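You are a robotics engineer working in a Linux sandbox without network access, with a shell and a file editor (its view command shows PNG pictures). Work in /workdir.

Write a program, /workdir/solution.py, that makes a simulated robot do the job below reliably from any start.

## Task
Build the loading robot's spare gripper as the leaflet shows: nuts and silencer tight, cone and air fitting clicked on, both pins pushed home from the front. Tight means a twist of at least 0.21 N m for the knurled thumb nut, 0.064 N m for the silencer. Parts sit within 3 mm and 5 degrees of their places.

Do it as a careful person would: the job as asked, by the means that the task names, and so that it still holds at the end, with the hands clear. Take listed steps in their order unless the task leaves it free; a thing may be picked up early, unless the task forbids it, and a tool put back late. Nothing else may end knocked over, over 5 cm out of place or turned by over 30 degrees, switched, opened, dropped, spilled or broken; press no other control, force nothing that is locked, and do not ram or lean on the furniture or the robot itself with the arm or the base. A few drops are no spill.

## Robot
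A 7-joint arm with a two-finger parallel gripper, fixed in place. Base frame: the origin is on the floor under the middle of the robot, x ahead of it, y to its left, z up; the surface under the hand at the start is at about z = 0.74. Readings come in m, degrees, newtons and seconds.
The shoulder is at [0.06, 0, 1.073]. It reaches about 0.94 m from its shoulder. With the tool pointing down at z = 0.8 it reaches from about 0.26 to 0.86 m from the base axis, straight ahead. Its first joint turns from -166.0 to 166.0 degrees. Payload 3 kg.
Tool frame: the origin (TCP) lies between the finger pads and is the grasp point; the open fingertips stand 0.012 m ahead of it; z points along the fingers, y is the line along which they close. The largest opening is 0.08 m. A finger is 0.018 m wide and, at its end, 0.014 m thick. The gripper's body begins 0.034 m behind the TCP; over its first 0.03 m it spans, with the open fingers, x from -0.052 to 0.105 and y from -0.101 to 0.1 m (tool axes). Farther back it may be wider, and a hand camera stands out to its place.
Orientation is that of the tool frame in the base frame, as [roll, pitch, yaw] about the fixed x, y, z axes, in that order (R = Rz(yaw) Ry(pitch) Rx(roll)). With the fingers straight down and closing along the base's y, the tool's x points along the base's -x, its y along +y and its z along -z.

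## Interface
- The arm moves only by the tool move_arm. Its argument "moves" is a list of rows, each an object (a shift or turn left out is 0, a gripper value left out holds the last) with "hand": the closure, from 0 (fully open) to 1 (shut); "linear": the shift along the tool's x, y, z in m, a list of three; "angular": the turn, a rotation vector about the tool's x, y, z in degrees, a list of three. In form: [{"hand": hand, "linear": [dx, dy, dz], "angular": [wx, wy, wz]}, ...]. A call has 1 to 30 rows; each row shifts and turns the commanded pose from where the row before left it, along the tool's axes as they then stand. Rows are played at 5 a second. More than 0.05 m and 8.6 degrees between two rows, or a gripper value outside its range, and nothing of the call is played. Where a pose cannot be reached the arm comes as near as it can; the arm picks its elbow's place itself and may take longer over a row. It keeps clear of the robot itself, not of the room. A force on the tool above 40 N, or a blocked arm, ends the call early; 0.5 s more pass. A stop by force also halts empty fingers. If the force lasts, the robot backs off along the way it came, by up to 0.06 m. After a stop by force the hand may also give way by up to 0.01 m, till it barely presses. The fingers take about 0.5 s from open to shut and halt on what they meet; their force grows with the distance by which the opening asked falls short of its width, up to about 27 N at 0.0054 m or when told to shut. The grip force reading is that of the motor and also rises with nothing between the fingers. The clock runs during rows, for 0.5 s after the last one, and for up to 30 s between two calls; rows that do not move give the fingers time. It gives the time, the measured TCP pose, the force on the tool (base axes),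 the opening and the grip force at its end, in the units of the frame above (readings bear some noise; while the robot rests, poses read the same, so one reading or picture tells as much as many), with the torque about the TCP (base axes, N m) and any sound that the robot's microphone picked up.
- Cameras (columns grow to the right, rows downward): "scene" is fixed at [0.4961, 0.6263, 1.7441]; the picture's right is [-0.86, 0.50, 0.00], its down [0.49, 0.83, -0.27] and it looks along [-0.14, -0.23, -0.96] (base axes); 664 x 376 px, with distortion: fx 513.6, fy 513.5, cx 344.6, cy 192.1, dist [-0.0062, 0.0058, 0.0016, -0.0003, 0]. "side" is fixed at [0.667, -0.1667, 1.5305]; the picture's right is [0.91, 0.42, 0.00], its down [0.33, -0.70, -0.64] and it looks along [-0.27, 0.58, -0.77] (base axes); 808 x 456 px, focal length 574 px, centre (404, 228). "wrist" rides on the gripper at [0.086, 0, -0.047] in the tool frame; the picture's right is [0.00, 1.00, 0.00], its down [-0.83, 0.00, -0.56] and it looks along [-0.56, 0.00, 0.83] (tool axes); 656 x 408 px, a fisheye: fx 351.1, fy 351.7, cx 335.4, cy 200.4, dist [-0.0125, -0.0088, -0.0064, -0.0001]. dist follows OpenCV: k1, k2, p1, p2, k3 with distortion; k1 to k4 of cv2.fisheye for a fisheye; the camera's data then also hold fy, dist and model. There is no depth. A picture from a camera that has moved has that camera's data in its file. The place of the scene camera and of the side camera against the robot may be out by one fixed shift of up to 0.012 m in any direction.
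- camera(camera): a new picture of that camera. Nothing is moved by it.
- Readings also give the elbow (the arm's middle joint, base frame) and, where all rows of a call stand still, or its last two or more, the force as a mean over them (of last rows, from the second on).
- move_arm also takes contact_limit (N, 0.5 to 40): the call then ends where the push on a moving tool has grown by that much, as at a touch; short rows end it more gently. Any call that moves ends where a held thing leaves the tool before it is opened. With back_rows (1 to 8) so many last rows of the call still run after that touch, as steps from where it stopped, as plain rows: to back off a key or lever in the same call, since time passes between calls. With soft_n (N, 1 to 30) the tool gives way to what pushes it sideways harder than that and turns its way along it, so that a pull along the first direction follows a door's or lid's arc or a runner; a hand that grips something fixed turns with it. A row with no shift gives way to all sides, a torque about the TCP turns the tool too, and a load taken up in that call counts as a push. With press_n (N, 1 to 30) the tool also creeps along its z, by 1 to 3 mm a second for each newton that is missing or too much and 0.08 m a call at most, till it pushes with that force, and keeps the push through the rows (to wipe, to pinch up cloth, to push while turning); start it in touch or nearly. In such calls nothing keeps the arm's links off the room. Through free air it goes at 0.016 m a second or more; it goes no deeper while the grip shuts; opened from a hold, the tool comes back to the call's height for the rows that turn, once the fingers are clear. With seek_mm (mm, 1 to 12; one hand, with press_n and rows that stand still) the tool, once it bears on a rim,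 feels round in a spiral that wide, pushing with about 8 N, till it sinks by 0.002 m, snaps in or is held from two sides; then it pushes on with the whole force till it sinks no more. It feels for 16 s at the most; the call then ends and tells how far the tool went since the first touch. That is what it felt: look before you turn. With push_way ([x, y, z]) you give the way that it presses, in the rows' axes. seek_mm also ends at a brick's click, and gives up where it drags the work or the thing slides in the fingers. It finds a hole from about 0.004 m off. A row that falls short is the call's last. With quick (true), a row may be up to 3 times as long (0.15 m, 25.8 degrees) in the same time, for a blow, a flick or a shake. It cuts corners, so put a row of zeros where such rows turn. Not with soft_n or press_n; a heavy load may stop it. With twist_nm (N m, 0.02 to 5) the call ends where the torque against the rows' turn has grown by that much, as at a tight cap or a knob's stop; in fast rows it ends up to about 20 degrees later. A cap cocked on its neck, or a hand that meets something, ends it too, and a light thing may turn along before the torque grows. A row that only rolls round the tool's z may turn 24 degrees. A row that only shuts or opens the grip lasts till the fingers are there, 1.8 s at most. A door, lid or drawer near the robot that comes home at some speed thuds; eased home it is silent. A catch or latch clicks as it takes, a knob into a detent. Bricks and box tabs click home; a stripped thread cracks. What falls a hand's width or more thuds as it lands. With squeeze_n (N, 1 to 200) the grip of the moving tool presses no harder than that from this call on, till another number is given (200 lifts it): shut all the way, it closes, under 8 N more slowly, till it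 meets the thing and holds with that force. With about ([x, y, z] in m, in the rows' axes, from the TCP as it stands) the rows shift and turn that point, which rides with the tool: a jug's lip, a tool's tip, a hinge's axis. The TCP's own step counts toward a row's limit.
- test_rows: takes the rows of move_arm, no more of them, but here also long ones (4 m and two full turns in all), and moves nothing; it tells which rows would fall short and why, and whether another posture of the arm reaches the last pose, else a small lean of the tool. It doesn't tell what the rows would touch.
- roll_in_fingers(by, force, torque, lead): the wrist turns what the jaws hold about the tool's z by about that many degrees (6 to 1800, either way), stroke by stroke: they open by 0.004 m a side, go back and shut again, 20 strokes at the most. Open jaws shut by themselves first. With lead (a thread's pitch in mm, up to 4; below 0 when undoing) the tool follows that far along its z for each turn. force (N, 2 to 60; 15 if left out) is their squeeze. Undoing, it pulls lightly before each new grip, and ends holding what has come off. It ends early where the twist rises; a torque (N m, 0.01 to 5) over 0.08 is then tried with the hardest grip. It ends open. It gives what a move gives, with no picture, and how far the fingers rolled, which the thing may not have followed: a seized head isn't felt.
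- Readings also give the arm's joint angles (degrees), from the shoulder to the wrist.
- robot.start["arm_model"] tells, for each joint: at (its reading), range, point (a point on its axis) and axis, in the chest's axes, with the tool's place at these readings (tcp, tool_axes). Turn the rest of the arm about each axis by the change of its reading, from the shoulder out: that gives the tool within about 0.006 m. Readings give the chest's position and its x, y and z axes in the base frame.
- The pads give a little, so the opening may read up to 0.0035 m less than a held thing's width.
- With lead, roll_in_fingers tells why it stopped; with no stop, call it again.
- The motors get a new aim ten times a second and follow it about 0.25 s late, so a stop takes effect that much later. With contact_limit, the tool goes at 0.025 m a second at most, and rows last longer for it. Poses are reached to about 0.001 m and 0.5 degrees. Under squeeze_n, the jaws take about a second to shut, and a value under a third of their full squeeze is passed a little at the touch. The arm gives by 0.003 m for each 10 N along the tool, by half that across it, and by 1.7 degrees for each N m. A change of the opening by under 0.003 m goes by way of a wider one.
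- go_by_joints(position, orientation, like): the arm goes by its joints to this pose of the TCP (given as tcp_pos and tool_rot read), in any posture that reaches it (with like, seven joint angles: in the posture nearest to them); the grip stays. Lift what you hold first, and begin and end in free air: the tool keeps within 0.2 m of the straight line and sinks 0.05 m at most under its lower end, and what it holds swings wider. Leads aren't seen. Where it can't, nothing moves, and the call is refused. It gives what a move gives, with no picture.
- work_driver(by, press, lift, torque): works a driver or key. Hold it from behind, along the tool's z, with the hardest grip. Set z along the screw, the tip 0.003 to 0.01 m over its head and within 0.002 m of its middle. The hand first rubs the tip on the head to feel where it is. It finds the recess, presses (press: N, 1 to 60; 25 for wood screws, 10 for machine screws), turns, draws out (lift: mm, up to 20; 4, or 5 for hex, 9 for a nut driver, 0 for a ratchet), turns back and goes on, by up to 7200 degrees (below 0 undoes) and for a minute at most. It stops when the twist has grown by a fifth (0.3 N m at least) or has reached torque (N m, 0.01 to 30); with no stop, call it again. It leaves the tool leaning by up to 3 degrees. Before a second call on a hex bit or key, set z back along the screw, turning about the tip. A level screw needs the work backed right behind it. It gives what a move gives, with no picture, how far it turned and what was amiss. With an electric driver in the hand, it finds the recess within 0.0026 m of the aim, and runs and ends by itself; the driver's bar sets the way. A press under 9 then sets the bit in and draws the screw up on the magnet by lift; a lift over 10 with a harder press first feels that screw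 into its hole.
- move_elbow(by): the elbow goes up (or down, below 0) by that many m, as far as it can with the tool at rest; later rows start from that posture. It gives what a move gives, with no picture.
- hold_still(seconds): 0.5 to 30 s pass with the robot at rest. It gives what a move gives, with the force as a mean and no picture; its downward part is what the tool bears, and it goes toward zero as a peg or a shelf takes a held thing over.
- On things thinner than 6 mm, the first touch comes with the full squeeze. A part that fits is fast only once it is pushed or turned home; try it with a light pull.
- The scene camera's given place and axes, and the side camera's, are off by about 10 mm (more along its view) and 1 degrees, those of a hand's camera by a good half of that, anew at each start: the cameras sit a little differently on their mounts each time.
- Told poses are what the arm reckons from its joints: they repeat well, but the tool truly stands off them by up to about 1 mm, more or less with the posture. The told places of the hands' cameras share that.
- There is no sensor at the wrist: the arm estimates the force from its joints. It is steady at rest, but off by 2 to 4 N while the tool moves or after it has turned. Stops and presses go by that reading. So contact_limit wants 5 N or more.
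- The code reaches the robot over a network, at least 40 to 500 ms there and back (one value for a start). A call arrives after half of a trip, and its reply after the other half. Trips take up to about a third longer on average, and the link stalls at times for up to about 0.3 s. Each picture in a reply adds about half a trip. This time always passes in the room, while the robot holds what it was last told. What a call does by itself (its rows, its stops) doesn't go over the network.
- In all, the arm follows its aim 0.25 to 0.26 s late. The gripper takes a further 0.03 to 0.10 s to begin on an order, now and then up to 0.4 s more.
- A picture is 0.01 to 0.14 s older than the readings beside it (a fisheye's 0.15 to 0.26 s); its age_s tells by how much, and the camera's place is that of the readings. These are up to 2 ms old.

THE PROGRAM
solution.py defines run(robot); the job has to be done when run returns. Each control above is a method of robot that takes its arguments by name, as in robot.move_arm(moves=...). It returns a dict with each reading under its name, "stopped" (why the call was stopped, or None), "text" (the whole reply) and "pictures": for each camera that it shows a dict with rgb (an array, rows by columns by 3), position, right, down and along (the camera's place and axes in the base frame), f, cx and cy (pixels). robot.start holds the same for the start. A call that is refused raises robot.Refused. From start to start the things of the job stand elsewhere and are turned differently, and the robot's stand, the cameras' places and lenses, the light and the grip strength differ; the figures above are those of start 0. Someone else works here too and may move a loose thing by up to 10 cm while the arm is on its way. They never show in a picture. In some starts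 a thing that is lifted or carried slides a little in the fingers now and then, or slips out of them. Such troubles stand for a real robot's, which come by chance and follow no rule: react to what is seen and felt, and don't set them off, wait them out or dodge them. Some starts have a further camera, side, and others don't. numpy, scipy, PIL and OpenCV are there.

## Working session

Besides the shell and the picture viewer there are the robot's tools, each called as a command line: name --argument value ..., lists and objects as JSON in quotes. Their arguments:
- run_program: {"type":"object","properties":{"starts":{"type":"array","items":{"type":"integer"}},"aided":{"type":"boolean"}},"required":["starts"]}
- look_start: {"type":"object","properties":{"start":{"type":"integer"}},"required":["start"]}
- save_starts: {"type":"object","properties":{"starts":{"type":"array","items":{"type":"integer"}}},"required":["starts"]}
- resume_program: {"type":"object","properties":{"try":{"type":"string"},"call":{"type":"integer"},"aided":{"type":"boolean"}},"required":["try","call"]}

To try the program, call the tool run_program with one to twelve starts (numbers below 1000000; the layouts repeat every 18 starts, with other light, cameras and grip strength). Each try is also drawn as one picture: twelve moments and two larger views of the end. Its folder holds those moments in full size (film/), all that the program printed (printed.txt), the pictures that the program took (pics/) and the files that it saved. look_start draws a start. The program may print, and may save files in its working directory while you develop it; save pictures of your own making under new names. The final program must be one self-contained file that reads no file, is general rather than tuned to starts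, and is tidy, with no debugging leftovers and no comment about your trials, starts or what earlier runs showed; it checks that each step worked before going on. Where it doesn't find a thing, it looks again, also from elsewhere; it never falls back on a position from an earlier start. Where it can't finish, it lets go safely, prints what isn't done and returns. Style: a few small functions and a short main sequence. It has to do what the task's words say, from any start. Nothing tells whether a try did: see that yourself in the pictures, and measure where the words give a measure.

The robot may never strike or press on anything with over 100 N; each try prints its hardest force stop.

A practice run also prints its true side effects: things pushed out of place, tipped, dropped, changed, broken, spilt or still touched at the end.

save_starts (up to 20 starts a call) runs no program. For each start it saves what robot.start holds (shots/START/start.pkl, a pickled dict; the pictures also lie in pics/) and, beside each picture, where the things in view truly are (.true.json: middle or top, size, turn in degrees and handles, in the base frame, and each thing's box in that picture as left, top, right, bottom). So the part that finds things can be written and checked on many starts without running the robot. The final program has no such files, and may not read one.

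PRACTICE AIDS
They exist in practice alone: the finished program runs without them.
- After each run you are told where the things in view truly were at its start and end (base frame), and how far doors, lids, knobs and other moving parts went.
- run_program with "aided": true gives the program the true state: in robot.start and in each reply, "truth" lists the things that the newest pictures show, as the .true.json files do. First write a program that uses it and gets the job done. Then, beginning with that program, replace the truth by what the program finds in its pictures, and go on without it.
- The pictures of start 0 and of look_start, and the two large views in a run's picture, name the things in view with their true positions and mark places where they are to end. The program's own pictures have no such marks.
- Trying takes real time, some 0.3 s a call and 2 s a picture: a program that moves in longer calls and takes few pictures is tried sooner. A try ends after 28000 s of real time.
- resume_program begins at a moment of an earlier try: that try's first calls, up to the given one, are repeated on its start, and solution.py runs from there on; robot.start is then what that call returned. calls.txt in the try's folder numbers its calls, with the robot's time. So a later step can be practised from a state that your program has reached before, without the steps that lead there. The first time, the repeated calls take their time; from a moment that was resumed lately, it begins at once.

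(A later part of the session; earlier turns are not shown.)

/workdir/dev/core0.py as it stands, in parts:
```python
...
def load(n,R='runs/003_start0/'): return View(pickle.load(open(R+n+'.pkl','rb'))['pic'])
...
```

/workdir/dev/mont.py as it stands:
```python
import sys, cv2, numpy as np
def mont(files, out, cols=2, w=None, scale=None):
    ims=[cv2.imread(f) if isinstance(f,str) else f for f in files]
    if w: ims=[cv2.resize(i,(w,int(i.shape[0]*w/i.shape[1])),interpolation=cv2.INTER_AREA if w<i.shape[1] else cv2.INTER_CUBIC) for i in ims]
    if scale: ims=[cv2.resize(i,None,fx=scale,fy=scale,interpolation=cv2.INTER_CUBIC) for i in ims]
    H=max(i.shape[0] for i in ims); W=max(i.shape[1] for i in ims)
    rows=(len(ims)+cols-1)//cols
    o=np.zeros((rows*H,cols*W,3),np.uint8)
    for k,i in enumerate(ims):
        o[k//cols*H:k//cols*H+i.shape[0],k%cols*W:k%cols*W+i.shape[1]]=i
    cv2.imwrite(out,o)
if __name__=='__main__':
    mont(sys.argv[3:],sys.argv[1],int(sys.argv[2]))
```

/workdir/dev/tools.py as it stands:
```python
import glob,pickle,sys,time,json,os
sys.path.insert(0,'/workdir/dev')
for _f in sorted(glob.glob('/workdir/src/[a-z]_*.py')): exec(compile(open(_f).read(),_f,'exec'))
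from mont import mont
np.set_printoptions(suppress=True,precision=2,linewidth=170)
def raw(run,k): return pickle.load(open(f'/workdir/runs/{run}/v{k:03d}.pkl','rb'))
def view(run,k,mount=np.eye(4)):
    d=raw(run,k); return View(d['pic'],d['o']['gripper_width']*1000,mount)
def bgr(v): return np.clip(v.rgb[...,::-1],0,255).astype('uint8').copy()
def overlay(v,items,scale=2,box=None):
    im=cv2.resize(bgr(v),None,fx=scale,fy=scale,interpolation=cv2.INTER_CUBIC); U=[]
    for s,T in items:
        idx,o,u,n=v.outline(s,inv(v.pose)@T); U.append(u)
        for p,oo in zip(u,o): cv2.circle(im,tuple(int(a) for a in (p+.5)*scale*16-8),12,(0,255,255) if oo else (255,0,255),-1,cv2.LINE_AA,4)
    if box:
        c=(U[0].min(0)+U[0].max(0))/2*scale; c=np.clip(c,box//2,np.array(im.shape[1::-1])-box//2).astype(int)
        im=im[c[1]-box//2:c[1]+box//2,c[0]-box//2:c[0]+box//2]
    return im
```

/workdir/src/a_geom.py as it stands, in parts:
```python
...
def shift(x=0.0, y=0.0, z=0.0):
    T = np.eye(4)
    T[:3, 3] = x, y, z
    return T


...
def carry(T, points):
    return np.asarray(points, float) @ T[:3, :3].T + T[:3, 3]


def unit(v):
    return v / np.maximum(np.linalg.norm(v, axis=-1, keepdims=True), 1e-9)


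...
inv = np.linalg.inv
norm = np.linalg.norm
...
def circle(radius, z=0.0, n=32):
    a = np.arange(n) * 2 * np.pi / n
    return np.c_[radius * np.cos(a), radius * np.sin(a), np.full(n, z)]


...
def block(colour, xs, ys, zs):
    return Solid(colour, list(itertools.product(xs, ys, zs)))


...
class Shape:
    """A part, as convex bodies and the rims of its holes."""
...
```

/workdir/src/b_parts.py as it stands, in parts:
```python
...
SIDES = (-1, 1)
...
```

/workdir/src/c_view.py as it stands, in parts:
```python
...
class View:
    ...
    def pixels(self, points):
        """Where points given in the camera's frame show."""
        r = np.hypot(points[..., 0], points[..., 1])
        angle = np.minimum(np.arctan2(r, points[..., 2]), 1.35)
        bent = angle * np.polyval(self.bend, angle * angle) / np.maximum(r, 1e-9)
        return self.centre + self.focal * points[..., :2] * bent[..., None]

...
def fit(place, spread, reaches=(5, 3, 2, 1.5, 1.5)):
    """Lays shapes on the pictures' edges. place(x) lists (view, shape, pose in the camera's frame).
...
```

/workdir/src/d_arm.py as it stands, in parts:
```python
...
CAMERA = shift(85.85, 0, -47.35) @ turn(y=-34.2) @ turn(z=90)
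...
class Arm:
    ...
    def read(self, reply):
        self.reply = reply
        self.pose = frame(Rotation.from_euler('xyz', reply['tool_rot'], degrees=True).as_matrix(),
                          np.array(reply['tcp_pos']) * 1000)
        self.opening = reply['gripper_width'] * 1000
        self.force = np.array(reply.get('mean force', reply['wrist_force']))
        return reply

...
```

run_program --starts '[2,4,5,6,8,9,10,11,13,14,15,16]'

```text
start 2: the program ran to its end; ended at 42 s after 30 calls; force stops 0; side effects: none; picture: runs/011_start2/film.png
truly, at the start (base frame, m): seal collar middle [0.139, 0.669, 0.744], turned 139.0 degrees; cylinder barrel middle [0.203, 0.624, 0.769], turned 89.0 degrees; piston middle [0.405, 0.69, 0.796], turned -61.0 degrees; return spring middle [0.069, 0.528, 0.756], turned -132.0 degrees; gripper head middle [0.247, 0.357, 0.758], turned -41.0 degrees; rod bush middle [0.262, 0.438, 0.759], turned 75.0 degrees; gripper jaw middle [0.749, 0.296, 0.782], turned -83.0 degrees; lock pin middle [0.419, 0.258, 0.756], turned 90.0 degrees; jaw pad middle [0.492, 0.542, 0.757], turned -173.0 degrees; gripper jaw middle [0.493, 0.359, 0.782], turned -170.0 degrees; lock pin middle [0.466, 0.227, 0.756], turned -45.0 degrees; jaw pad middle [0.484, 0.12, 0.757], turned 144.0 degrees; drive cone middle [0.216, 0.779, 0.754], turned 170.0 degrees; knurled thumb nut middle [0.124, 0.598, 0.75], turned -63.0 degrees; knurled thumb nut middle [0.044, 0.679, 0.75], turned 107.0 degrees; air fitting middle [0.643, 0.332, 0.765], turned -45.0 degrees
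truly, at the end (base frame, m): seal collar middle [0.139, 0.669, 0.744], turned 139.0 degrees; cylinder barrel middle [0.203, 0.624, 0.769], turned 89.0 degrees; piston middle [0.405, 0.69, 0.796], turned -61.0 degrees; return spring middle [0.069, 0.528, 0.756], turned -132.0 degrees; gripper head middle [0.247, 0.357, 0.758], turned -41.0 degrees; rod bush middle [0.262, 0.438, 0.759], turned 75.0 degrees; gripper jaw middle [0.749, 0.296, 0.782], turned -83.0 degrees; lock pin middle [0.419, 0.258, 0.756], turned 90.0 degrees; jaw pad middle [0.492, 0.542, 0.757], turned -173.0 degrees; gripper jaw middle [0.493, 0.359, 0.782], turned -170.0 degrees; lock pin middle [0.466, 0.227, 0.756], turned -45.0 degrees; jaw pad middle [0.484, 0.12, 0.757], turned 144.0 degrees; drive cone middle [0.216, 0.779, 0.754], turned 170.0 degrees; knurled thumb nut middle [0.124, 0.598, 0.75], turned -63.0 degrees; knurled thumb nut middle [0.044, 0.679, 0.75], turned 107.0 degrees; air fitting middle [0.643, 0.332, 0.765], turned -45.0 degrees
5 views [ 3.7860e+02  4.9115e+02  7.7199e+02 -7.0000e-02 -0.0000e+00 -4.4920e+01] [-1.41 -0.34  7.54  0.19 -0.17  0.62]
all [ 3.7865e+02  4.9107e+02  7.7191e+02 -7.0000e-02  1.0000e-02 -4.5040e+01] [-1.01 -0.33  7.64  0.2  -0.27  0.73]
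real 92.97897243499756 00:05:24

start 4: the program ran to its end; ended at 39 s after 30 calls; force stops 0; side effects: none; picture: runs/011_start4/film.png
truly, at the start (base frame, m): seal collar middle [0.475, 0.551, 0.744], turned -165.0 degrees; cylinder barrel middle [0.565, 0.34, 0.769], turned -88.0 degrees; piston middle [0.473, 0.238, 0.796], turned -55.0 degrees; return spring middle [0.57, 0.281, 0.756], turned 43.0 degrees; gripper head middle [0.727, 0.097, 0.758], turned 98.0 degrees; rod bush middle [0.694, 0.248, 0.759], turned 143.0 degrees; gripper jaw middle [0.782, -0.197, 0.782], turned 40.0 degrees; lock pin middle [0.49, -0.06, 0.756], turned -90.0 degrees; jaw pad middle [0.505, -0.253, 0.757], turned 172.0 degrees; gripper jaw middle [0.66, -0.135, 0.786], turned -72.0 degrees; lock pin middle [0.492, -0.112, 0.756], turned -123.0 degrees; jaw pad middle [0.52, -0.179, 0.757], turned 136.0 degrees; drive cone middle [0.618, 0.452, 0.754], turned -91.0 degrees; knurled thumb nut middle [0.485, 0.411, 0.75], turned -103.0 degrees; knurled thumb nut middle [0.567, 0.509, 0.75], turned -96.0 degrees; air fitting middle [0.69, -0.17, 0.765], turned -90.0 degrees
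truly, at the end (base frame, m): seal collar middle [0.475, 0.551, 0.744], turned -165.0 degrees; cylinder barrel middle [0.565, 0.34, 0.769], turned -88.0 degrees; piston middle [0.473, 0.238, 0.796], turned -55.0 degrees; return spring middle [0.57, 0.281, 0.756], turned 43.0 degrees; gripper head middle [0.727, 0.097, 0.758], turned 98.0 degrees; rod bush middle [0.694, 0.248, 0.759], turned 143.0 degrees; gripper jaw middle [0.782, -0.197, 0.782], turned 40.0 degrees; lock pin middle [0.49, -0.06, 0.756], turned -90.0 degrees; jaw pad middle [0.505, -0.253, 0.757], turned 172.0 degrees; gripper jaw middle [0.66, -0.135, 0.786], turned -72.0 degrees; lock pin middle [0.492, -0.112, 0.756], turned -123.0 degrees; jaw pad middle [0.52, -0.179, 0.757], turned 136.0 degrees; drive cone middle [0.618, 0.452, 0.754], turned -91.0 degrees; knurled thumb nut middle [0.485, 0.411, 0.75], turned -103.0 degrees; knurled thumb nut middle [0.567, 0.509, 0.75], turned -96.0 degrees; air fitting middle [0.69, -0.17, 0.765], turned -90.0 degrees
5 views [ 6.1510e+02  1.2993e+02  7.7269e+02 -6.0000e-02 -1.0000e-02 -8.9820e+01] [-5.52 -3.13  4.39  0.42  0.06 -0.39]
all [ 6.1507e+02  1.2978e+02  7.7265e+02 -5.0000e-02  2.0000e-02 -9.0030e+01] [-5.07 -3.19  4.42  0.42 -0.05 -0.2 ]
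real 77.20509600639343 00:06:18

start 5: the program ran to its end; ended at 38 s after 30 calls; force stops 0; side effects: none; picture: runs/011_start5/film.png
truly, at the start (base frame, m): seal collar middle [0.096, 0.732, 0.744], turned -133.0 degrees; cylinder barrel middle [0.34, 0.738, 0.769], turned -57.0 degrees; piston middle [0.266, 0.659, 0.796], turned -114.0 degrees; return spring middle [0.175, 0.505, 0.756], turned -71.0 degrees; gripper head middle [0.337, 0.391, 0.758], turned 130.0 degrees; rod bush middle [0.234, 0.509, 0.759], turned 161.0 degrees; gripper jaw middle [0.627, 0.506, 0.782], turned 106.0 degrees; lock pin middle [0.494, 0.269, 0.756], turned -45.0 degrees; jaw pad middle [0.548, 0.54, 0.757], turned -6.0 degrees; gripper jaw middle [0.605, 0.568, 0.782], turned 14.0 degrees; lock pin middle [0.537, 0.227, 0.756], turned -45.0 degrees; jaw pad middle [0.422, 0.644, 0.757], turned 65.0 degrees; drive cone middle [0.306, 0.622, 0.754], turned -51.0 degrees; knurled thumb nut middle [0.144, 0.549, 0.75], turned -9.0 degrees; knurled thumb nut middle [0.125, 0.611, 0.75], turned -57.0 degrees; air fitting middle [0.714, 0.332, 0.765], turned -45.0 degrees
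truly, at the end (base frame, m): seal collar middle [0.096, 0.732, 0.744], turned -133.0 degrees; cylinder barrel middle [0.34, 0.738, 0.769], turned -57.0 degrees; piston middle [0.266, 0.659, 0.796], turned -114.0 degrees; return spring middle [0.175, 0.505, 0.756], turned -71.0 degrees; gripper head middle [0.337, 0.391, 0.758], turned 130.0 degrees; rod bush middle [0.234, 0.509, 0.759], turned 161.0 degrees; gripper jaw middle [0.627, 0.506, 0.782], turned 106.0 degrees; lock pin middle [0.494, 0.269, 0.756], turned -45.0 degrees; jaw pad middle [0.548, 0.54, 0.757], turned -6.0 degrees; gripper jaw middle [0.605, 0.568, 0.782], turned 14.0 degrees; lock pin middle [0.537, 0.227, 0.756], turned -45.0 degrees; jaw pad middle [0.422, 0.644, 0.757], turned 65.0 degrees; drive cone middle [0.306, 0.622, 0.754], turned -51.0 degrees; knurled thumb nut middle [0.144, 0.549, 0.75], turned -9.0 degrees; knurled thumb nut middle [0.125, 0.611, 0.75], turned -57.0 degrees; air fitting middle [0.714, 0.332, 0.765], turned -45.0 degrees
5 views [ 4.4958e+02  4.9094e+02  7.7093e+02 -4.0000e-02 -2.0000e-02 -4.4990e+01] [ 1.84  4.01 -6.99 -0.02 -0.15 -0.43]
all [ 4.4966e+02  4.9092e+02  7.7101e+02 -5.0000e-02  1.0000e-02 -4.5070e+01] [ 1.42  4.   -7.13 -0.04 -0.04 -0.32]
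real 90.65632963180542 00:05:47

start 6: the program ran to its end; ended at 38 s after 30 calls; force stops 0; side effects: none; picture: runs/011_start6/film.png
truly, at the start (base frame, m): seal collar middle [0.215, 0.584, 0.744], turned 132.0 degrees; cylinder barrel middle [0.53, 0.483, 0.769], turned -12.0 degrees; piston middle [0.418, 0.602, 0.796], turned -167.0 degrees; return spring middle [0.385, 0.33, 0.756], turned 170.0 degrees; gripper head middle [0.192, 0.458, 0.758], turned 124.0 degrees; rod bush middle [0.334, 0.697, 0.759], turned 87.0 degrees; gripper jaw middle [0.472, 0.523, 0.782], turned 62.0 degrees; lock pin middle [0.424, 0.269, 0.756], turned -45.0 degrees; jaw pad middle [0.513, 0.16, 0.757], turned 130.0 degrees; gripper jaw middle [0.505, 0.368, 0.782], turned 131.0 degrees; lock pin middle [0.466, 0.227, 0.756], turned -45.0 degrees; jaw pad middle [0.302, 0.364, 0.757], turned -68.0 degrees; drive cone middle [0.205, 0.8, 0.754], turned -7.0 degrees; knurled thumb nut middle [0.119, 0.635, 0.75], turned -62.0 degrees; knurled thumb nut middle [0.125, 0.761, 0.75], turned -5.0 degrees; air fitting middle [0.657, 0.3, 0.752], turned -167.0 degrees
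truly, at the end (base frame, m): seal collar middle [0.215, 0.584, 0.744], turned 132.0 degrees; cylinder barrel middle [0.53, 0.483, 0.769], turned -12.0 degrees; piston middle [0.418, 0.602, 0.796], turned -167.0 degrees; return spring middle [0.385, 0.33, 0.756], turned 170.0 degrees; gripper head middle [0.192, 0.458, 0.758], turned 124.0 degrees; rod bush middle [0.334, 0.697, 0.759], turned 87.0 degrees; gripper jaw middle [0.472, 0.523, 0.782], turned 62.0 degrees; lock pin middle [0.424, 0.269, 0.756], turned -45.0 degrees; jaw pad middle [0.513, 0.16, 0.757], turned 130.0 degrees; gripper jaw middle [0.505, 0.368, 0.782], turned 131.0 degrees; lock pin middle [0.466, 0.227, 0.756], turned -45.0 degrees; jaw pad middle [0.302, 0.364, 0.757], turned -68.0 degrees; drive cone middle [0.205, 0.8, 0.754], turned -7.0 degrees; knurled thumb nut middle [0.119, 0.635, 0.75], turned -62.0 degrees; knurled thumb nut middle [0.125, 0.761, 0.75], turned -5.0 degrees; air fitting middle [0.657, 0.3, 0.752], turned -167.0 degrees
5 views [ 3.7804e+02  4.9119e+02  7.7153e+02 -6.0000e-02  5.0000e-02 -4.4880e+01] [ 3.07  4.89 14.67 -0.21  0.17  0.03]
all [ 3.7806e+02  4.9118e+02  7.7147e+02 -6.0000e-02  6.0000e-02 -4.4920e+01] [ 3.46  4.95 14.75 -0.18  0.06  0.04]
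real 87.27583146095276 00:05:16

start 8: the program ran to its end; ended at 45 s after 30 calls; force stops 0; side effects: none; picture: runs/011_start8/film.png
truly, at the start (base frame, m): seal collar middle [0.691, 0.482, 0.744], turned 170.0 degrees; cylinder barrel middle [0.586, 0.345, 0.769], turned 70.0 degrees; piston middle [0.693, 0.331, 0.796], turned -109.0 degrees; return spring middle [0.373, 0.528, 0.756], turned 151.0 degrees; gripper head middle [0.419, 0.168, 0.758], turned 93.0 degrees; rod bush middle [0.351, 0.265, 0.759], turned -159.0 degrees; gripper jaw middle [0.481, -0.224, 0.782], turned 104.0 degrees; lock pin middle [0.44, -0.059, 0.756], turned -90.0 degrees; jaw pad middle [0.528, -0.1, 0.757], turned 132.0 degrees; gripper jaw middle [0.665, 0.138, 0.782], turned -107.0 degrees; lock pin middle [0.44, -0.119, 0.756], turned -90.0 degrees; jaw pad middle [0.565, -0.163, 0.757], turned -85.0 degrees; drive cone middle [0.52, 0.403, 0.754], turned -88.0 degrees; knurled thumb nut middle [0.488, 0.285, 0.75], turned -74.0 degrees; knurled thumb nut middle [0.448, 0.443, 0.75], turned -103.0 degrees; air fitting middle [0.64, -0.17, 0.765], turned -90.0 degrees
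truly, at the end (base frame, m): seal collar middle [0.691, 0.482, 0.744], turned 170.0 degrees; cylinder barrel middle [0.586, 0.345, 0.769], turned 70.0 degrees; piston middle [0.693, 0.331, 0.796], turned -109.0 degrees; return spring middle [0.373, 0.528, 0.756], turned 151.0 degrees; gripper head middle [0.419, 0.168, 0.758], turned 93.0 degrees; rod bush middle [0.351, 0.265, 0.759], turned -159.0 degrees; gripper jaw middle [0.481, -0.224, 0.782], turned 104.0 degrees; lock pin middle [0.44, -0.059, 0.756], turned -90.0 degrees; jaw pad middle [0.528, -0.1, 0.757], turned 132.0 degrees; gripper jaw middle [0.665, 0.138, 0.782], turned -107.0 degrees; lock pin middle [0.44, -0.119, 0.756], turned -90.0 degrees; jaw pad middle [0.565, -0.163, 0.757], turned -85.0 degrees; drive cone middle [0.52, 0.403, 0.754], turned -88.0 degrees; knurled thumb nut middle [0.488, 0.285, 0.75], turned -74.0 degrees; knurled thumb nut middle [0.448, 0.443, 0.75], turned -103.0 degrees; air fitting middle [0.64, -0.17, 0.765], turned -90.0 degrees
5 views [ 5.6612e+02  1.3001e+02  7.7274e+02  1.0000e-02  8.0000e-02 -8.9730e+01] [ 0.22 -0.21  2.66 -0.04  0.42 -0.55]
all [ 5.6615e+02  1.2978e+02  7.7274e+02  1.0000e-02  8.0000e-02 -9.0150e+01] [ 1.64 -0.35  2.53 -0.09  0.04 -0.22]
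real 95.06693053245544 00:05:26

start 9: the program ran to its end; ended at 36 s after 30 calls; force stops 0; side effects: none; picture: runs/011_start9/film.png
truly, at the start (base frame, m): seal collar middle [0.148, 0.703, 0.744], turned -73.0 degrees; cylinder barrel middle [0.126, 0.432, 0.769], turned 13.0 degrees; piston middle [0.418, 0.571, 0.796], turned -21.0 degrees; return spring middle [0.354, 0.603, 0.756], turned -147.0 degrees; gripper head middle [0.292, 0.289, 0.758], turned -38.0 degrees; rod bush middle [0.27, 0.543, 0.759], turned 157.0 degrees; gripper jaw middle [0.713, 0.353, 0.782], turned -170.0 degrees; lock pin middle [0.424, 0.198, 0.756], turned -45.0 degrees; jaw pad middle [0.235, 0.507, 0.757], turned -111.0 degrees; gripper jaw middle [0.394, 0.124, 0.782], turned 25.0 degrees; lock pin middle [0.466, 0.156, 0.756], turned -45.0 degrees; jaw pad middle [0.617, 0.135, 0.757], turned 5.0 degrees; drive cone middle [0.252, 0.608, 0.754], turned -25.0 degrees; knurled thumb nut middle [0.045, 0.473, 0.75], turned -39.0 degrees; knurled thumb nut middle [0.179, 0.543, 0.75], turned -57.0 degrees; air fitting middle [0.666, 0.297, 0.748], turned 135.0 degrees
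truly, at the end (base frame, m): seal collar middle [0.148, 0.703, 0.744], turned -73.0 degrees; cylinder barrel middle [0.126, 0.432, 0.769], turned 13.0 degrees; piston middle [0.418, 0.571, 0.796], turned -21.0 degrees; return spring middle [0.354, 0.603, 0.756], turned -147.0 degrees; gripper head middle [0.292, 0.289, 0.758], turned -38.0 degrees; rod bush middle [0.27, 0.543, 0.759], turned 157.0 degrees; gripper jaw middle [0.713, 0.353, 0.782], turned -170.0 degrees; lock pin middle [0.424, 0.198, 0.756], turned -45.0 degrees; jaw pad middle [0.235, 0.507, 0.757], turned -111.0 degrees; gripper jaw middle [0.394, 0.124, 0.782], turned 25.0 degrees; lock pin middle [0.466, 0.156, 0.756], turned -45.0 degrees; jaw pad middle [0.617, 0.135, 0.757], turned 5.0 degrees; drive cone middle [0.252, 0.608, 0.754], turned -25.0 degrees; knurled thumb nut middle [0.045, 0.473, 0.75], turned -39.0 degrees; knurled thumb nut middle [0.179, 0.543, 0.75], turned -57.0 degrees; air fitting middle [0.666, 0.297, 0.748], turned 135.0 degrees
5 views [ 3.7822e+02  4.2128e+02  7.7197e+02  2.0000e-02 -1.0000e-02 -4.4700e+01] [  1.51  -0.98 -16.93   0.56   0.11   0.26]
all [ 3.7834e+02  4.2119e+02  7.7196e+02  2.0000e-02  1.0000e-02 -4.5030e+01] [  2.67  -0.8  -17.01   0.6   -0.17   0.54]
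real 79.83114266395569 00:05:06

start 10: the program ran to its end; ended at 39 s after 30 calls; force stops 0; side effects: none; picture: runs/011_start10/film.png
truly, at the start (base frame, m): seal collar middle [0.456, 0.503, 0.744], turned 119.0 degrees; cylinder barrel middle [0.618, 0.23, 0.769], turned 95.0 degrees; piston middle [0.345, 0.474, 0.796], turned -24.0 degrees; return spring middle [0.317, 0.181, 0.756], turned 30.0 degrees; gripper head middle [0.379, 0.138, 0.758], turned -85.0 degrees; rod bush middle [0.588, 0.334, 0.759], turned 2.0 degrees; gripper jaw middle [0.514, -0.182, 0.782], turned -138.0 degrees; lock pin middle [0.39, -0.059, 0.756], turned -90.0 degrees; jaw pad middle [0.662, -0.022, 0.757], turned -125.0 degrees; gripper jaw middle [0.643, 0.056, 0.782], turned 132.0 degrees; lock pin middle [0.39, -0.119, 0.756], turned -90.0 degrees; jaw pad middle [0.613, 0.163, 0.757], turned -40.0 degrees; drive cone middle [0.447, 0.397, 0.754], turned 82.0 degrees; knurled thumb nut middle [0.372, 0.3, 0.75], turned -129.0 degrees; knurled thumb nut middle [0.393, 0.387, 0.75], turned -76.0 degrees; air fitting middle [0.57, -0.161, 0.762], turned 93.0 degrees
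truly, at the end (base frame, m): seal collar middle [0.456, 0.503, 0.744], turned 119.0 degrees; cylinder barrel middle [0.618, 0.23, 0.769], turned 95.0 degrees; piston middle [0.345, 0.474, 0.796], turned -24.0 degrees; return spring middle [0.317, 0.181, 0.756], turned 30.0 degrees; gripper head middle [0.379, 0.138, 0.758], turned -85.0 degrees; rod bush middle [0.588, 0.334, 0.759], turned 2.0 degrees; gripper jaw middle [0.514, -0.182, 0.782], turned -138.0 degrees; lock pin middle [0.39, -0.059, 0.756], turned -90.0 degrees; jaw pad middle [0.662, -0.022, 0.757], turned -125.0 degrees; gripper jaw middle [0.643, 0.056, 0.782], turned 132.0 degrees; lock pin middle [0.39, -0.119, 0.756], turned -90.0 degrees; jaw pad middle [0.613, 0.163, 0.757], turned -40.0 degrees; drive cone middle [0.447, 0.397, 0.754], turned 82.0 degrees; knurled thumb nut middle [0.372, 0.3, 0.75], turned -129.0 degrees; knurled thumb nut middle [0.393, 0.387, 0.75], turned -76.0 degrees; air fitting middle [0.57, -0.161, 0.762], turned 93.0 degrees
5 views [ 5.1478e+02  1.2929e+02  7.7204e+02 -6.0000e-02  5.0000e-02 -9.0080e+01] [-3.59 -1.43 -0.3  -0.17  0.35 -0.26]
all [ 5.1480e+02  1.2937e+02  7.7201e+02 -6.0000e-02  5.0000e-02 -8.9950e+01] [-3.35 -1.32 -0.42 -0.15  0.27 -0.44]
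real 81.24198269844055 00:06:21

start 11: the program ran to its end; ended at 51 s after 30 calls; force stops 0; side effects: none; picture: runs/011_start11/film.png
truly, at the start (base frame, m): seal collar middle [0.359, 0.429, 0.744], turned -112.0 degrees; cylinder barrel middle [0.593, -0.028, 0.769], turned -6.0 degrees; piston middle [0.689, 0.124, 0.796], turned 111.0 degrees; return spring middle [0.641, 0.056, 0.756], turned 164.0 degrees; gripper head middle [0.362, 0.142, 0.758], turned -64.0 degrees; rod bush middle [0.567, 0.255, 0.759], turned 7.0 degrees; gripper jaw middle [0.669, -0.014, 0.782], turned -99.0 degrees; lock pin middle [0.39, -0.159, 0.756], turned -90.0 degrees; jaw pad middle [0.733, -0.144, 0.757], turned 46.0 degrees; gripper jaw middle [0.495, -0.297, 0.782], turned 83.0 degrees; lock pin middle [0.39, -0.219, 0.756], turned -90.0 degrees; jaw pad middle [0.507, -0.348, 0.757], turned -17.0 degrees; drive cone middle [0.598, 0.398, 0.754], turned 131.0 degrees; knurled thumb nut middle [0.425, 0.301, 0.75], turned 99.0 degrees; knurled thumb nut middle [0.439, 0.369, 0.75], turned -99.0 degrees; air fitting middle [0.59, -0.27, 0.765], turned -90.0 degrees
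truly, at the end (base frame, m): seal collar middle [0.359, 0.429, 0.744], turned -112.0 degrees; cylinder barrel middle [0.593, -0.028, 0.769], turned -6.0 degrees; piston middle [0.689, 0.124, 0.796], turned 111.0 degrees; return spring middle [0.641, 0.056, 0.756], turned 164.0 degrees; gripper head middle [0.362, 0.142, 0.758], turned -64.0 degrees; rod bush middle [0.567, 0.255, 0.759], turned 7.0 degrees; gripper jaw middle [0.669, -0.014, 0.782], turned -99.0 degrees; lock pin middle [0.39, -0.159, 0.756], turned -90.0 degrees; jaw pad middle [0.733, -0.144, 0.757], turned 46.0 degrees; gripper jaw middle [0.495, -0.297, 0.782], turned 83.0 degrees; lock pin middle [0.39, -0.219, 0.756], turned -90.0 degrees; jaw pad middle [0.507, -0.348, 0.757], turned -17.0 degrees; drive cone middle [0.598, 0.398, 0.754], turned 131.0 degrees; knurled thumb nut middle [0.425, 0.301, 0.75], turned 99.0 degrees; knurled thumb nut middle [0.439, 0.369, 0.75], turned -99.0 degrees; air fitting middle [0.59, -0.27, 0.765], turned -90.0 degrees
5 views [ 5.1488e+02  3.0610e+01  7.7200e+02 -2.0000e-02  6.0000e-02 -8.9810e+01] [-1.18  7.35  4.41  0.04  0.51 -0.32]
all [ 5.1491e+02  3.0460e+01  7.7205e+02 -0.0000e+00  5.0000e-02 -9.0010e+01] [-0.34  7.4   4.47  0.06  0.28 -0.17]
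real 103.19966411590576 00:06:06

start 13: the program ran to its end; ended at 48 s after 30 calls; force stops 0; side effects: none; picture: runs/011_start13/film.png
truly, at the start (base frame, m): seal collar middle [0.408, 0.551, 0.744], turned 96.0 degrees; cylinder barrel middle [0.213, 0.503, 0.769], turned -69.0 degrees; piston middle [0.132, 0.74, 0.796], turned 136.0 degrees; return spring middle [0.08, 0.489, 0.756], turned -162.0 degrees; gripper head middle [0.286, 0.339, 0.758], turned -47.0 degrees; rod bush middle [0.146, 0.58, 0.759], turned 63.0 degrees; gripper jaw middle [0.383, 0.134, 0.782], turned -145.0 degrees; lock pin middle [0.424, 0.198, 0.756], turned -45.0 degrees; jaw pad middle [0.692, 0.377, 0.757], turned -62.0 degrees; gripper jaw middle [0.52, 0.239, 0.782], turned 108.0 degrees; lock pin middle [0.466, 0.156, 0.756], turned -45.0 degrees; jaw pad middle [0.62, 0.178, 0.757], turned 57.0 degrees; drive cone middle [0.161, 0.655, 0.754], turned -43.0 degrees; knurled thumb nut middle [0.154, 0.434, 0.75], turned -50.0 degrees; knurled thumb nut middle [0.05, 0.59, 0.75], turned -60.0 degrees; air fitting middle [0.643, 0.262, 0.765], turned -45.0 degrees
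truly, at the end (base frame, m): seal collar middle [0.408, 0.551, 0.744], turned 96.0 degrees; cylinder barrel middle [0.213, 0.503, 0.769], turned -69.0 degrees; piston middle [0.132, 0.74, 0.796], turned 136.0 degrees; return spring middle [0.08, 0.489, 0.756], turned -162.0 degrees; gripper head middle [0.286, 0.339, 0.758], turned -47.0 degrees; rod bush middle [0.146, 0.58, 0.759], turned 63.0 degrees; gripper jaw middle [0.383, 0.134, 0.782], turned -145.0 degrees; lock pin middle [0.424, 0.198, 0.756], turned -45.0 degrees; jaw pad middle [0.692, 0.377, 0.757], turned -62.0 degrees; gripper jaw middle [0.52, 0.239, 0.782], turned 108.0 degrees; lock pin middle [0.466, 0.156, 0.756], turned -45.0 degrees; jaw pad middle [0.62, 0.178, 0.757], turned 57.0 degrees; drive cone middle [0.161, 0.655, 0.754], turned -43.0 degrees; knurled thumb nut middle [0.154, 0.434, 0.75], turned -50.0 degrees; knurled thumb nut middle [0.05, 0.59, 0.75], turned -60.0 degrees; air fitting middle [0.643, 0.262, 0.765], turned -45.0 degrees
5 views [ 3.7841e+02  4.2062e+02  7.7180e+02 -4.0000e-02 -2.0000e-02 -4.4920e+01] [ 7.65  2.02  7.09 -0.5   0.09  0.31]
all [ 3.7848e+02  4.2058e+02  7.7184e+02 -3.0000e-02  0.0000e+00 -4.5020e+01] [ 7.73  2.01  6.99 -0.51  0.07  0.42]
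real 86.09476327896118 00:06:31

start 14: the program ran to its end; ended at 50 s after 30 calls; force stops 0; side effects: none; picture: runs/011_start14/film.png
truly, at the start (base frame, m): seal collar middle [0.373, -0.009, 0.744], turned -171.0 degrees; cylinder barrel middle [0.562, -0.052, 0.769], turned -101.0 degrees; piston middle [0.503, -0.325, 0.796], turned -19.0 degrees; return spring middle [0.567, -0.154, 0.756], turned 21.0 degrees; gripper head middle [0.325, -0.195, 0.758], turned 165.0 degrees; rod bush middle [0.43, -0.362, 0.759], turned 41.0 degrees; gripper jaw middle [0.09, -0.5, 0.782], turned 59.0 degrees; lock pin middle [0.042, -0.374, 0.748], turned -68.0 degrees; jaw pad middle [0.355, -0.504, 0.757], turned -133.0 degrees; gripper jaw middle [0.403, -0.399, 0.782], turned -103.0 degrees; lock pin middle [0.015, -0.466, 0.756], turned -135.0 degrees; jaw pad middle [0.29, -0.581, 0.757], turned 32.0 degrees; drive cone middle [0.493, -0.253, 0.754], turned 154.0 degrees; knurled thumb nut middle [0.473, -0.163, 0.75], turned -140.0 degrees; knurled thumb nut middle [0.469, -0.055, 0.75], turned 164.0 degrees; air fitting middle [0.12, -0.643, 0.765], turned -135.0 degrees
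truly, at the end (base frame, m): seal collar middle [0.373, -0.009, 0.744], turned -171.0 degrees; cylinder barrel middle [0.562, -0.052, 0.769], turned -101.0 degrees; piston middle [0.503, -0.325, 0.796], turned -19.0 degrees; return spring middle [0.567, -0.154, 0.756], turned 21.0 degrees; gripper head middle [0.325, -0.195, 0.758], turned 165.0 degrees; rod bush middle [0.43, -0.362, 0.759], turned 41.0 degrees; gripper jaw middle [0.09, -0.5, 0.782], turned 59.0 degrees; lock pin middle [0.042, -0.374, 0.748], turned -68.0 degrees; jaw pad middle [0.355, -0.504, 0.757], turned -133.0 degrees; gripper jaw middle [0.403, -0.399, 0.782], turned -103.0 degrees; lock pin middle [0.015, -0.466, 0.756], turned -135.0 degrees; jaw pad middle [0.29, -0.581, 0.757], turned 32.0 degrees; drive cone middle [0.493, -0.253, 0.754], turned 154.0 degrees; knurled thumb nut middle [0.473, -0.163, 0.75], turned -140.0 degrees; knurled thumb nut middle [0.469, -0.055, 0.75], turned 164.0 degrees; air fitting middle [0.12, -0.643, 0.765], turned -135.0 degrees
5 views [ 2.7903e+02 -3.7890e+02  7.7169e+02 -6.0000e-02  1.0000e-02 -1.3525e+02] [-5.85  4.54 -9.52  0.06  0.26  0.84]
all [ 2.7917e+02 -3.7878e+02  7.7191e+02 -5.0000e-02  1.0000e-02 -1.3495e+02] [-6.48  4.27 -9.67 -0.05  0.42  0.57]
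real 102.98181176185608 00:06:06

start 15: the program ran to its end; ended at 39 s after 30 calls; force stops 0; side effects: none; picture: runs/011_start15/film.png
truly, at the start (base frame, m): seal collar middle [0.013, 0.541, 0.744], turned 179.0 degrees; cylinder barrel middle [0.241, 0.599, 0.769], turned -98.0 degrees; piston middle [0.183, 0.527, 0.796], turned -41.0 degrees; return spring middle [0.13, 0.482, 0.756], turned 53.0 degrees; gripper head middle [0.26, 0.291, 0.758], turned 114.0 degrees; rod bush middle [0.176, 0.432, 0.759], turned -29.0 degrees; gripper jaw middle [0.444, 0.547, 0.782], turned -36.0 degrees; lock pin middle [0.398, 0.205, 0.751], turned -120.0 degrees; jaw pad middle [0.617, 0.393, 0.757], turned 5.0 degrees; gripper jaw middle [0.541, 0.451, 0.782], turned -37.0 degrees; lock pin middle [0.466, 0.156, 0.756], turned -45.0 degrees; jaw pad middle [0.769, 0.323, 0.757], turned 5.0 degrees; drive cone middle [0.142, 0.56, 0.754], turned -58.0 degrees; knurled thumb nut middle [0.11, 0.527, 0.75], turned -45.0 degrees; knurled thumb nut middle [0.073, 0.603, 0.75], turned 123.0 degrees; air fitting middle [0.623, 0.287, 0.762], turned -51.0 degrees
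truly, at the end (base frame, m): seal collar middle [0.013, 0.541, 0.744], turned 179.0 degrees; cylinder barrel middle [0.241, 0.599, 0.769], turned -98.0 degrees; piston middle [0.183, 0.527, 0.796], turned -41.0 degrees; return spring middle [0.13, 0.482, 0.756], turned 53.0 degrees; gripper head middle [0.26, 0.291, 0.758], turned 114.0 degrees; rod bush middle [0.176, 0.432, 0.759], turned -29.0 degrees; gripper jaw middle [0.444, 0.547, 0.782], turned -36.0 degrees; lock pin middle [0.398, 0.205, 0.751], turned -120.0 degrees; jaw pad middle [0.617, 0.393, 0.757], turned 5.0 degrees; gripper jaw middle [0.541, 0.451, 0.782], turned -37.0 degrees; lock pin middle [0.466, 0.156, 0.756], turned -45.0 degrees; jaw pad middle [0.769, 0.323, 0.757], turned 5.0 degrees; drive cone middle [0.142, 0.56, 0.754], turned -58.0 degrees; knurled thumb nut middle [0.11, 0.527, 0.75], turned -45.0 degrees; knurled thumb nut middle [0.073, 0.603, 0.75], turned 123.0 degrees; air fitting middle [0.623, 0.287, 0.762], turned -51.0 degrees
5 views [ 3.7749e+02  4.2100e+02  7.7164e+02 -2.0000e-02  8.0000e-02 -4.4620e+01] [-4.9  -2.81 -0.81 -0.49  0.54 -0.71]
all [ 3.7766e+02  4.2086e+02  7.7174e+02  1.0000e-02  1.0000e-01 -4.4980e+01] [-3.78 -3.03 -0.81 -0.55  0.25 -0.42]
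real 99.23583436012268 00:06:03

start 16: the program ran to its end; ended at 42 s after 30 calls; force stops 0; side effects: none; picture: runs/011_start16/film.png
truly, at the start (base frame, m): seal collar middle [0.503, 0.356, 0.744], turned -173.0 degrees; cylinder barrel middle [0.804, 0.009, 0.769], turned -126.0 degrees; piston middle [0.762, 0.141, 0.796], turned 10.0 degrees; return spring middle [0.696, 0.368, 0.756], turned -29.0 degrees; gripper head middle [0.507, 0.003, 0.758], turned 109.0 degrees; rod bush middle [0.785, 0.232, 0.759], turned -178.0 degrees; gripper jaw middle [0.726, 0.081, 0.782], turned -27.0 degrees; lock pin middle [0.54, -0.26, 0.756], turned -90.0 degrees; jaw pad middle [0.81, -0.18, 0.757], turned -89.0 degrees; gripper jaw middle [0.633, -0.323, 0.782], turned 177.0 degrees; lock pin middle [0.54, -0.32, 0.756], turned -90.0 degrees; jaw pad middle [0.799, -0.102, 0.757], turned 134.0 degrees; drive cone middle [0.689, 0.188, 0.754], turned -119.0 degrees; knurled thumb nut middle [0.638, 0.116, 0.75], turned -101.0 degrees; knurled thumb nut middle [0.534, 0.273, 0.75], turned -84.0 degrees; air fitting middle [0.74, -0.37, 0.765], turned -90.0 degrees
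truly, at the end (base frame, m): seal collar middle [0.503, 0.356, 0.744], turned -173.0 degrees; cylinder barrel middle [0.804, 0.009, 0.769], turned -126.0 degrees; piston middle [0.762, 0.141, 0.796], turned 10.0 degrees; return spring middle [0.696, 0.368, 0.756], turned -29.0 degrees; gripper head middle [0.507, 0.003, 0.758], turned 109.0 degrees; rod bush middle [0.785, 0.232, 0.759], turned -178.0 degrees; gripper jaw middle [0.726, 0.081, 0.782], turned -27.0 degrees; lock pin middle [0.54, -0.26, 0.756], turned -90.0 degrees; jaw pad middle [0.81, -0.18, 0.757], turned -89.0 degrees; gripper jaw middle [0.633, -0.323, 0.782], turned 177.0 degrees; lock pin middle [0.54, -0.32, 0.756], turned -90.0 degrees; jaw pad middle [0.799, -0.102, 0.757], turned 134.0 degrees; drive cone middle [0.689, 0.188, 0.754], turned -119.0 degrees; knurled thumb nut middle [0.638, 0.116, 0.75], turned -101.0 degrees; knurled thumb nut middle [0.534, 0.273, 0.75], turned -84.0 degrees; air fitting middle [0.74, -0.37, 0.765], turned -90.0 degrees
5 views [ 6.6449e+02 -7.0480e+01  7.7135e+02 -2.0000e-02  3.0000e-02 -8.9920e+01] [-0.31 -0.   -4.3  -0.38  0.44 -0.17]
all [ 6.6453e+02 -7.0610e+01  7.7144e+02 -4.0000e-02  4.0000e-02 -9.0120e+01] [ 0.6   0.34 -4.75 -0.31  0.21 -0.03]
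real 85.86207938194275 00:06:22
```

```bash
cd /workdir; cat >> dev/tools.py <<'E'
RUNS={s:f'011_start{s}' for s in (2,4,5,6,8,9,10,11,13,14,15,16)}
RUNS.update({s:f'005_start{s}' for s in (0,3,7,12)}); RUNS.update({1:'006_start1',17:'006_start17'})
RUNS=dict(sorted(RUNS.items()))
def cal(s): return pickle.load(open(f'/workdir/runs/{RUNS[s]}/cal.pkl','rb'))
def survey(s):
    base,mount,n=cal(s); return base,mount,[view(RUNS[s],k,mount) for k in range(n-14,n)]
KIND = {'seal collar': 'collar', 'cylinder barrel': 'barrel', 'piston': 'piston', 'return spring': 'spring', 'gripper head': 'head', 'rod bush': 'bush',
        'gripper jaw': 'jaw', 'lock pin': 'pin', 'jaw pad': 'pad', 'drive cone': 'cone', 'knurled thumb nut': 'nut', 'air fitting': 'fitting'}
def truth(s):
    L={}
    for f in glob.glob(f'/workdir/shots/{s}/pics/*.true.json'):
        for t in json.load(open(f))['things']: L[(t['name'],tuple(t['centre']))]=t
    return list(L.values())
E
cat > /tmp/t8.py <<'E'
exec(open('dev/tools.py').read())
def seam(a,b,normal):
    a,b=np.array(a,float),np.array(b,float); n=int(norm(b-a)/1.0)
    return np.array([[a+(b-a)*(i+.5)/n,unit(b-a),normal,0*X] for i in range(n)])
tiny=block('',(-200,-199),(0,1),(0,1))
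def S(a,b): return Shape([tiny],[seam(a,b,X)])
R=[];ims=[]
for st in RUNS:
    base,mount,V=survey(st); V=V[::2]
    for v in V: v.free[:]=1
    C=inv(CAMERA@mount); out=[]
    w=40
    for s in SIDES:
        for a,b,d in (((9,s*(w+9.25),-4),(9,s*(w+9.25),7),Y*s),((9,s*(w+3),9),(9,s*(w+9),9),Z),((9,s*(w+14.2),-4),(9,s*(w+14.2),6),Y*s),((9,s*(w+3),-6),(9,s*(w+9),-6),Z)):
            sh=S(a,b)
            x,share=fit(lambda x:[(v,sh,C@shift(*(d*x[0]))) for v in V],[3],(5,3,2,1.5))
            out+=[x[0]]
    print(st,np.array(out).round(2),len(truth(st))); R.append(out)
    if st in (1,4,9,14):
        v=V[3]; im=cv2.resize(bgr(v),None,fx=4,fy=4,interpolation=cv2.INTER_CUBIC)
        for s in SIDES:
          for P in itertools.product((9,),(s*w,s*(w+9.25),s*(w+14.2)),(9,-6)):
            u=v.pixels(carry(C,P)); cv2.circle(im,tuple(((u+.5)*4).astype(int)),3,(0,0,255),-1)
        ims.append(np.hstack([im[1050:1550,400:950],im[1050:1550,1750:2300]]))
print(np.median(R,0),np.std(R,0))
mont(ims,'/tmp/m.png',2,scale=0.7)
E
python3 /tmp/t8.py
```

```text
0 [-0.09  1.09 -0.03  0.82  0.14  1.14  0.07  0.88] 16
1 [-1.04  0.55 -1.08  0.08  0.8   0.99  0.75 -0.57] 16
2 [ 0.11  0.91  0.05 -0.13  0.34  0.86  0.25 -0.51] 16
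3 [-0.3   0.03 -0.39 -0.31 -0.11  0.27 -0.27 -0.3 ] 16
4 [ 0.29  0.26  0.41 -0.21 -0.07  0.22 -0.05 -0.25] 16
5 [-0.1   1.1   0.01  1.2  -0.16  0.97 -0.09  1.01] 16
6 [-0.03  0.76 -0.14  0.25  0.35  0.77  0.22  0.4 ] 16
7 [0.06 0.53 0.13 0.32 0.23 0.8  0.31 0.6 ] 16
8 [-0.15  0.36 -0.15 -0.19  0.4   0.46  0.32  0.03] 16
9 [ 0.75 -0.89  0.8  -1.31  1.39 -0.68  1.38 -1.05] 16
10 [-0.14  0.24 -0.09  0.04 -0.12  0.48 -0.09  0.17] 16
11 [-0.73 -0.11 -0.68 -0.12  0.25  0.03  0.28  0.1 ] 16
12 [-0.31  0.33 -0.42 -0.05  0.21  0.61  0.1   0.22] 16
13 [0.05 0.85 0.08 0.16 0.15 0.89 0.15 0.62] 16
14 [0.12 0.77 0.2  0.84 0.13 0.9  0.19 0.83] 16
15 [-0.31  0.78 -0.36  0.43  0.6   1.26  0.6  -0.32] 16
16 [-0.35  0.9  -0.29  0.72  0.43  1.02  0.49 -0.39] 16
17 [ 0.04  1.22  0.03  0.78  0.46  1.36  0.4  -0.14] 16
[-0.1   0.66 -0.06  0.12  0.24  0.83  0.24  0.07] [0.37 0.5  0.4  0.56 0.36 0.48 0.36 0.55]
```

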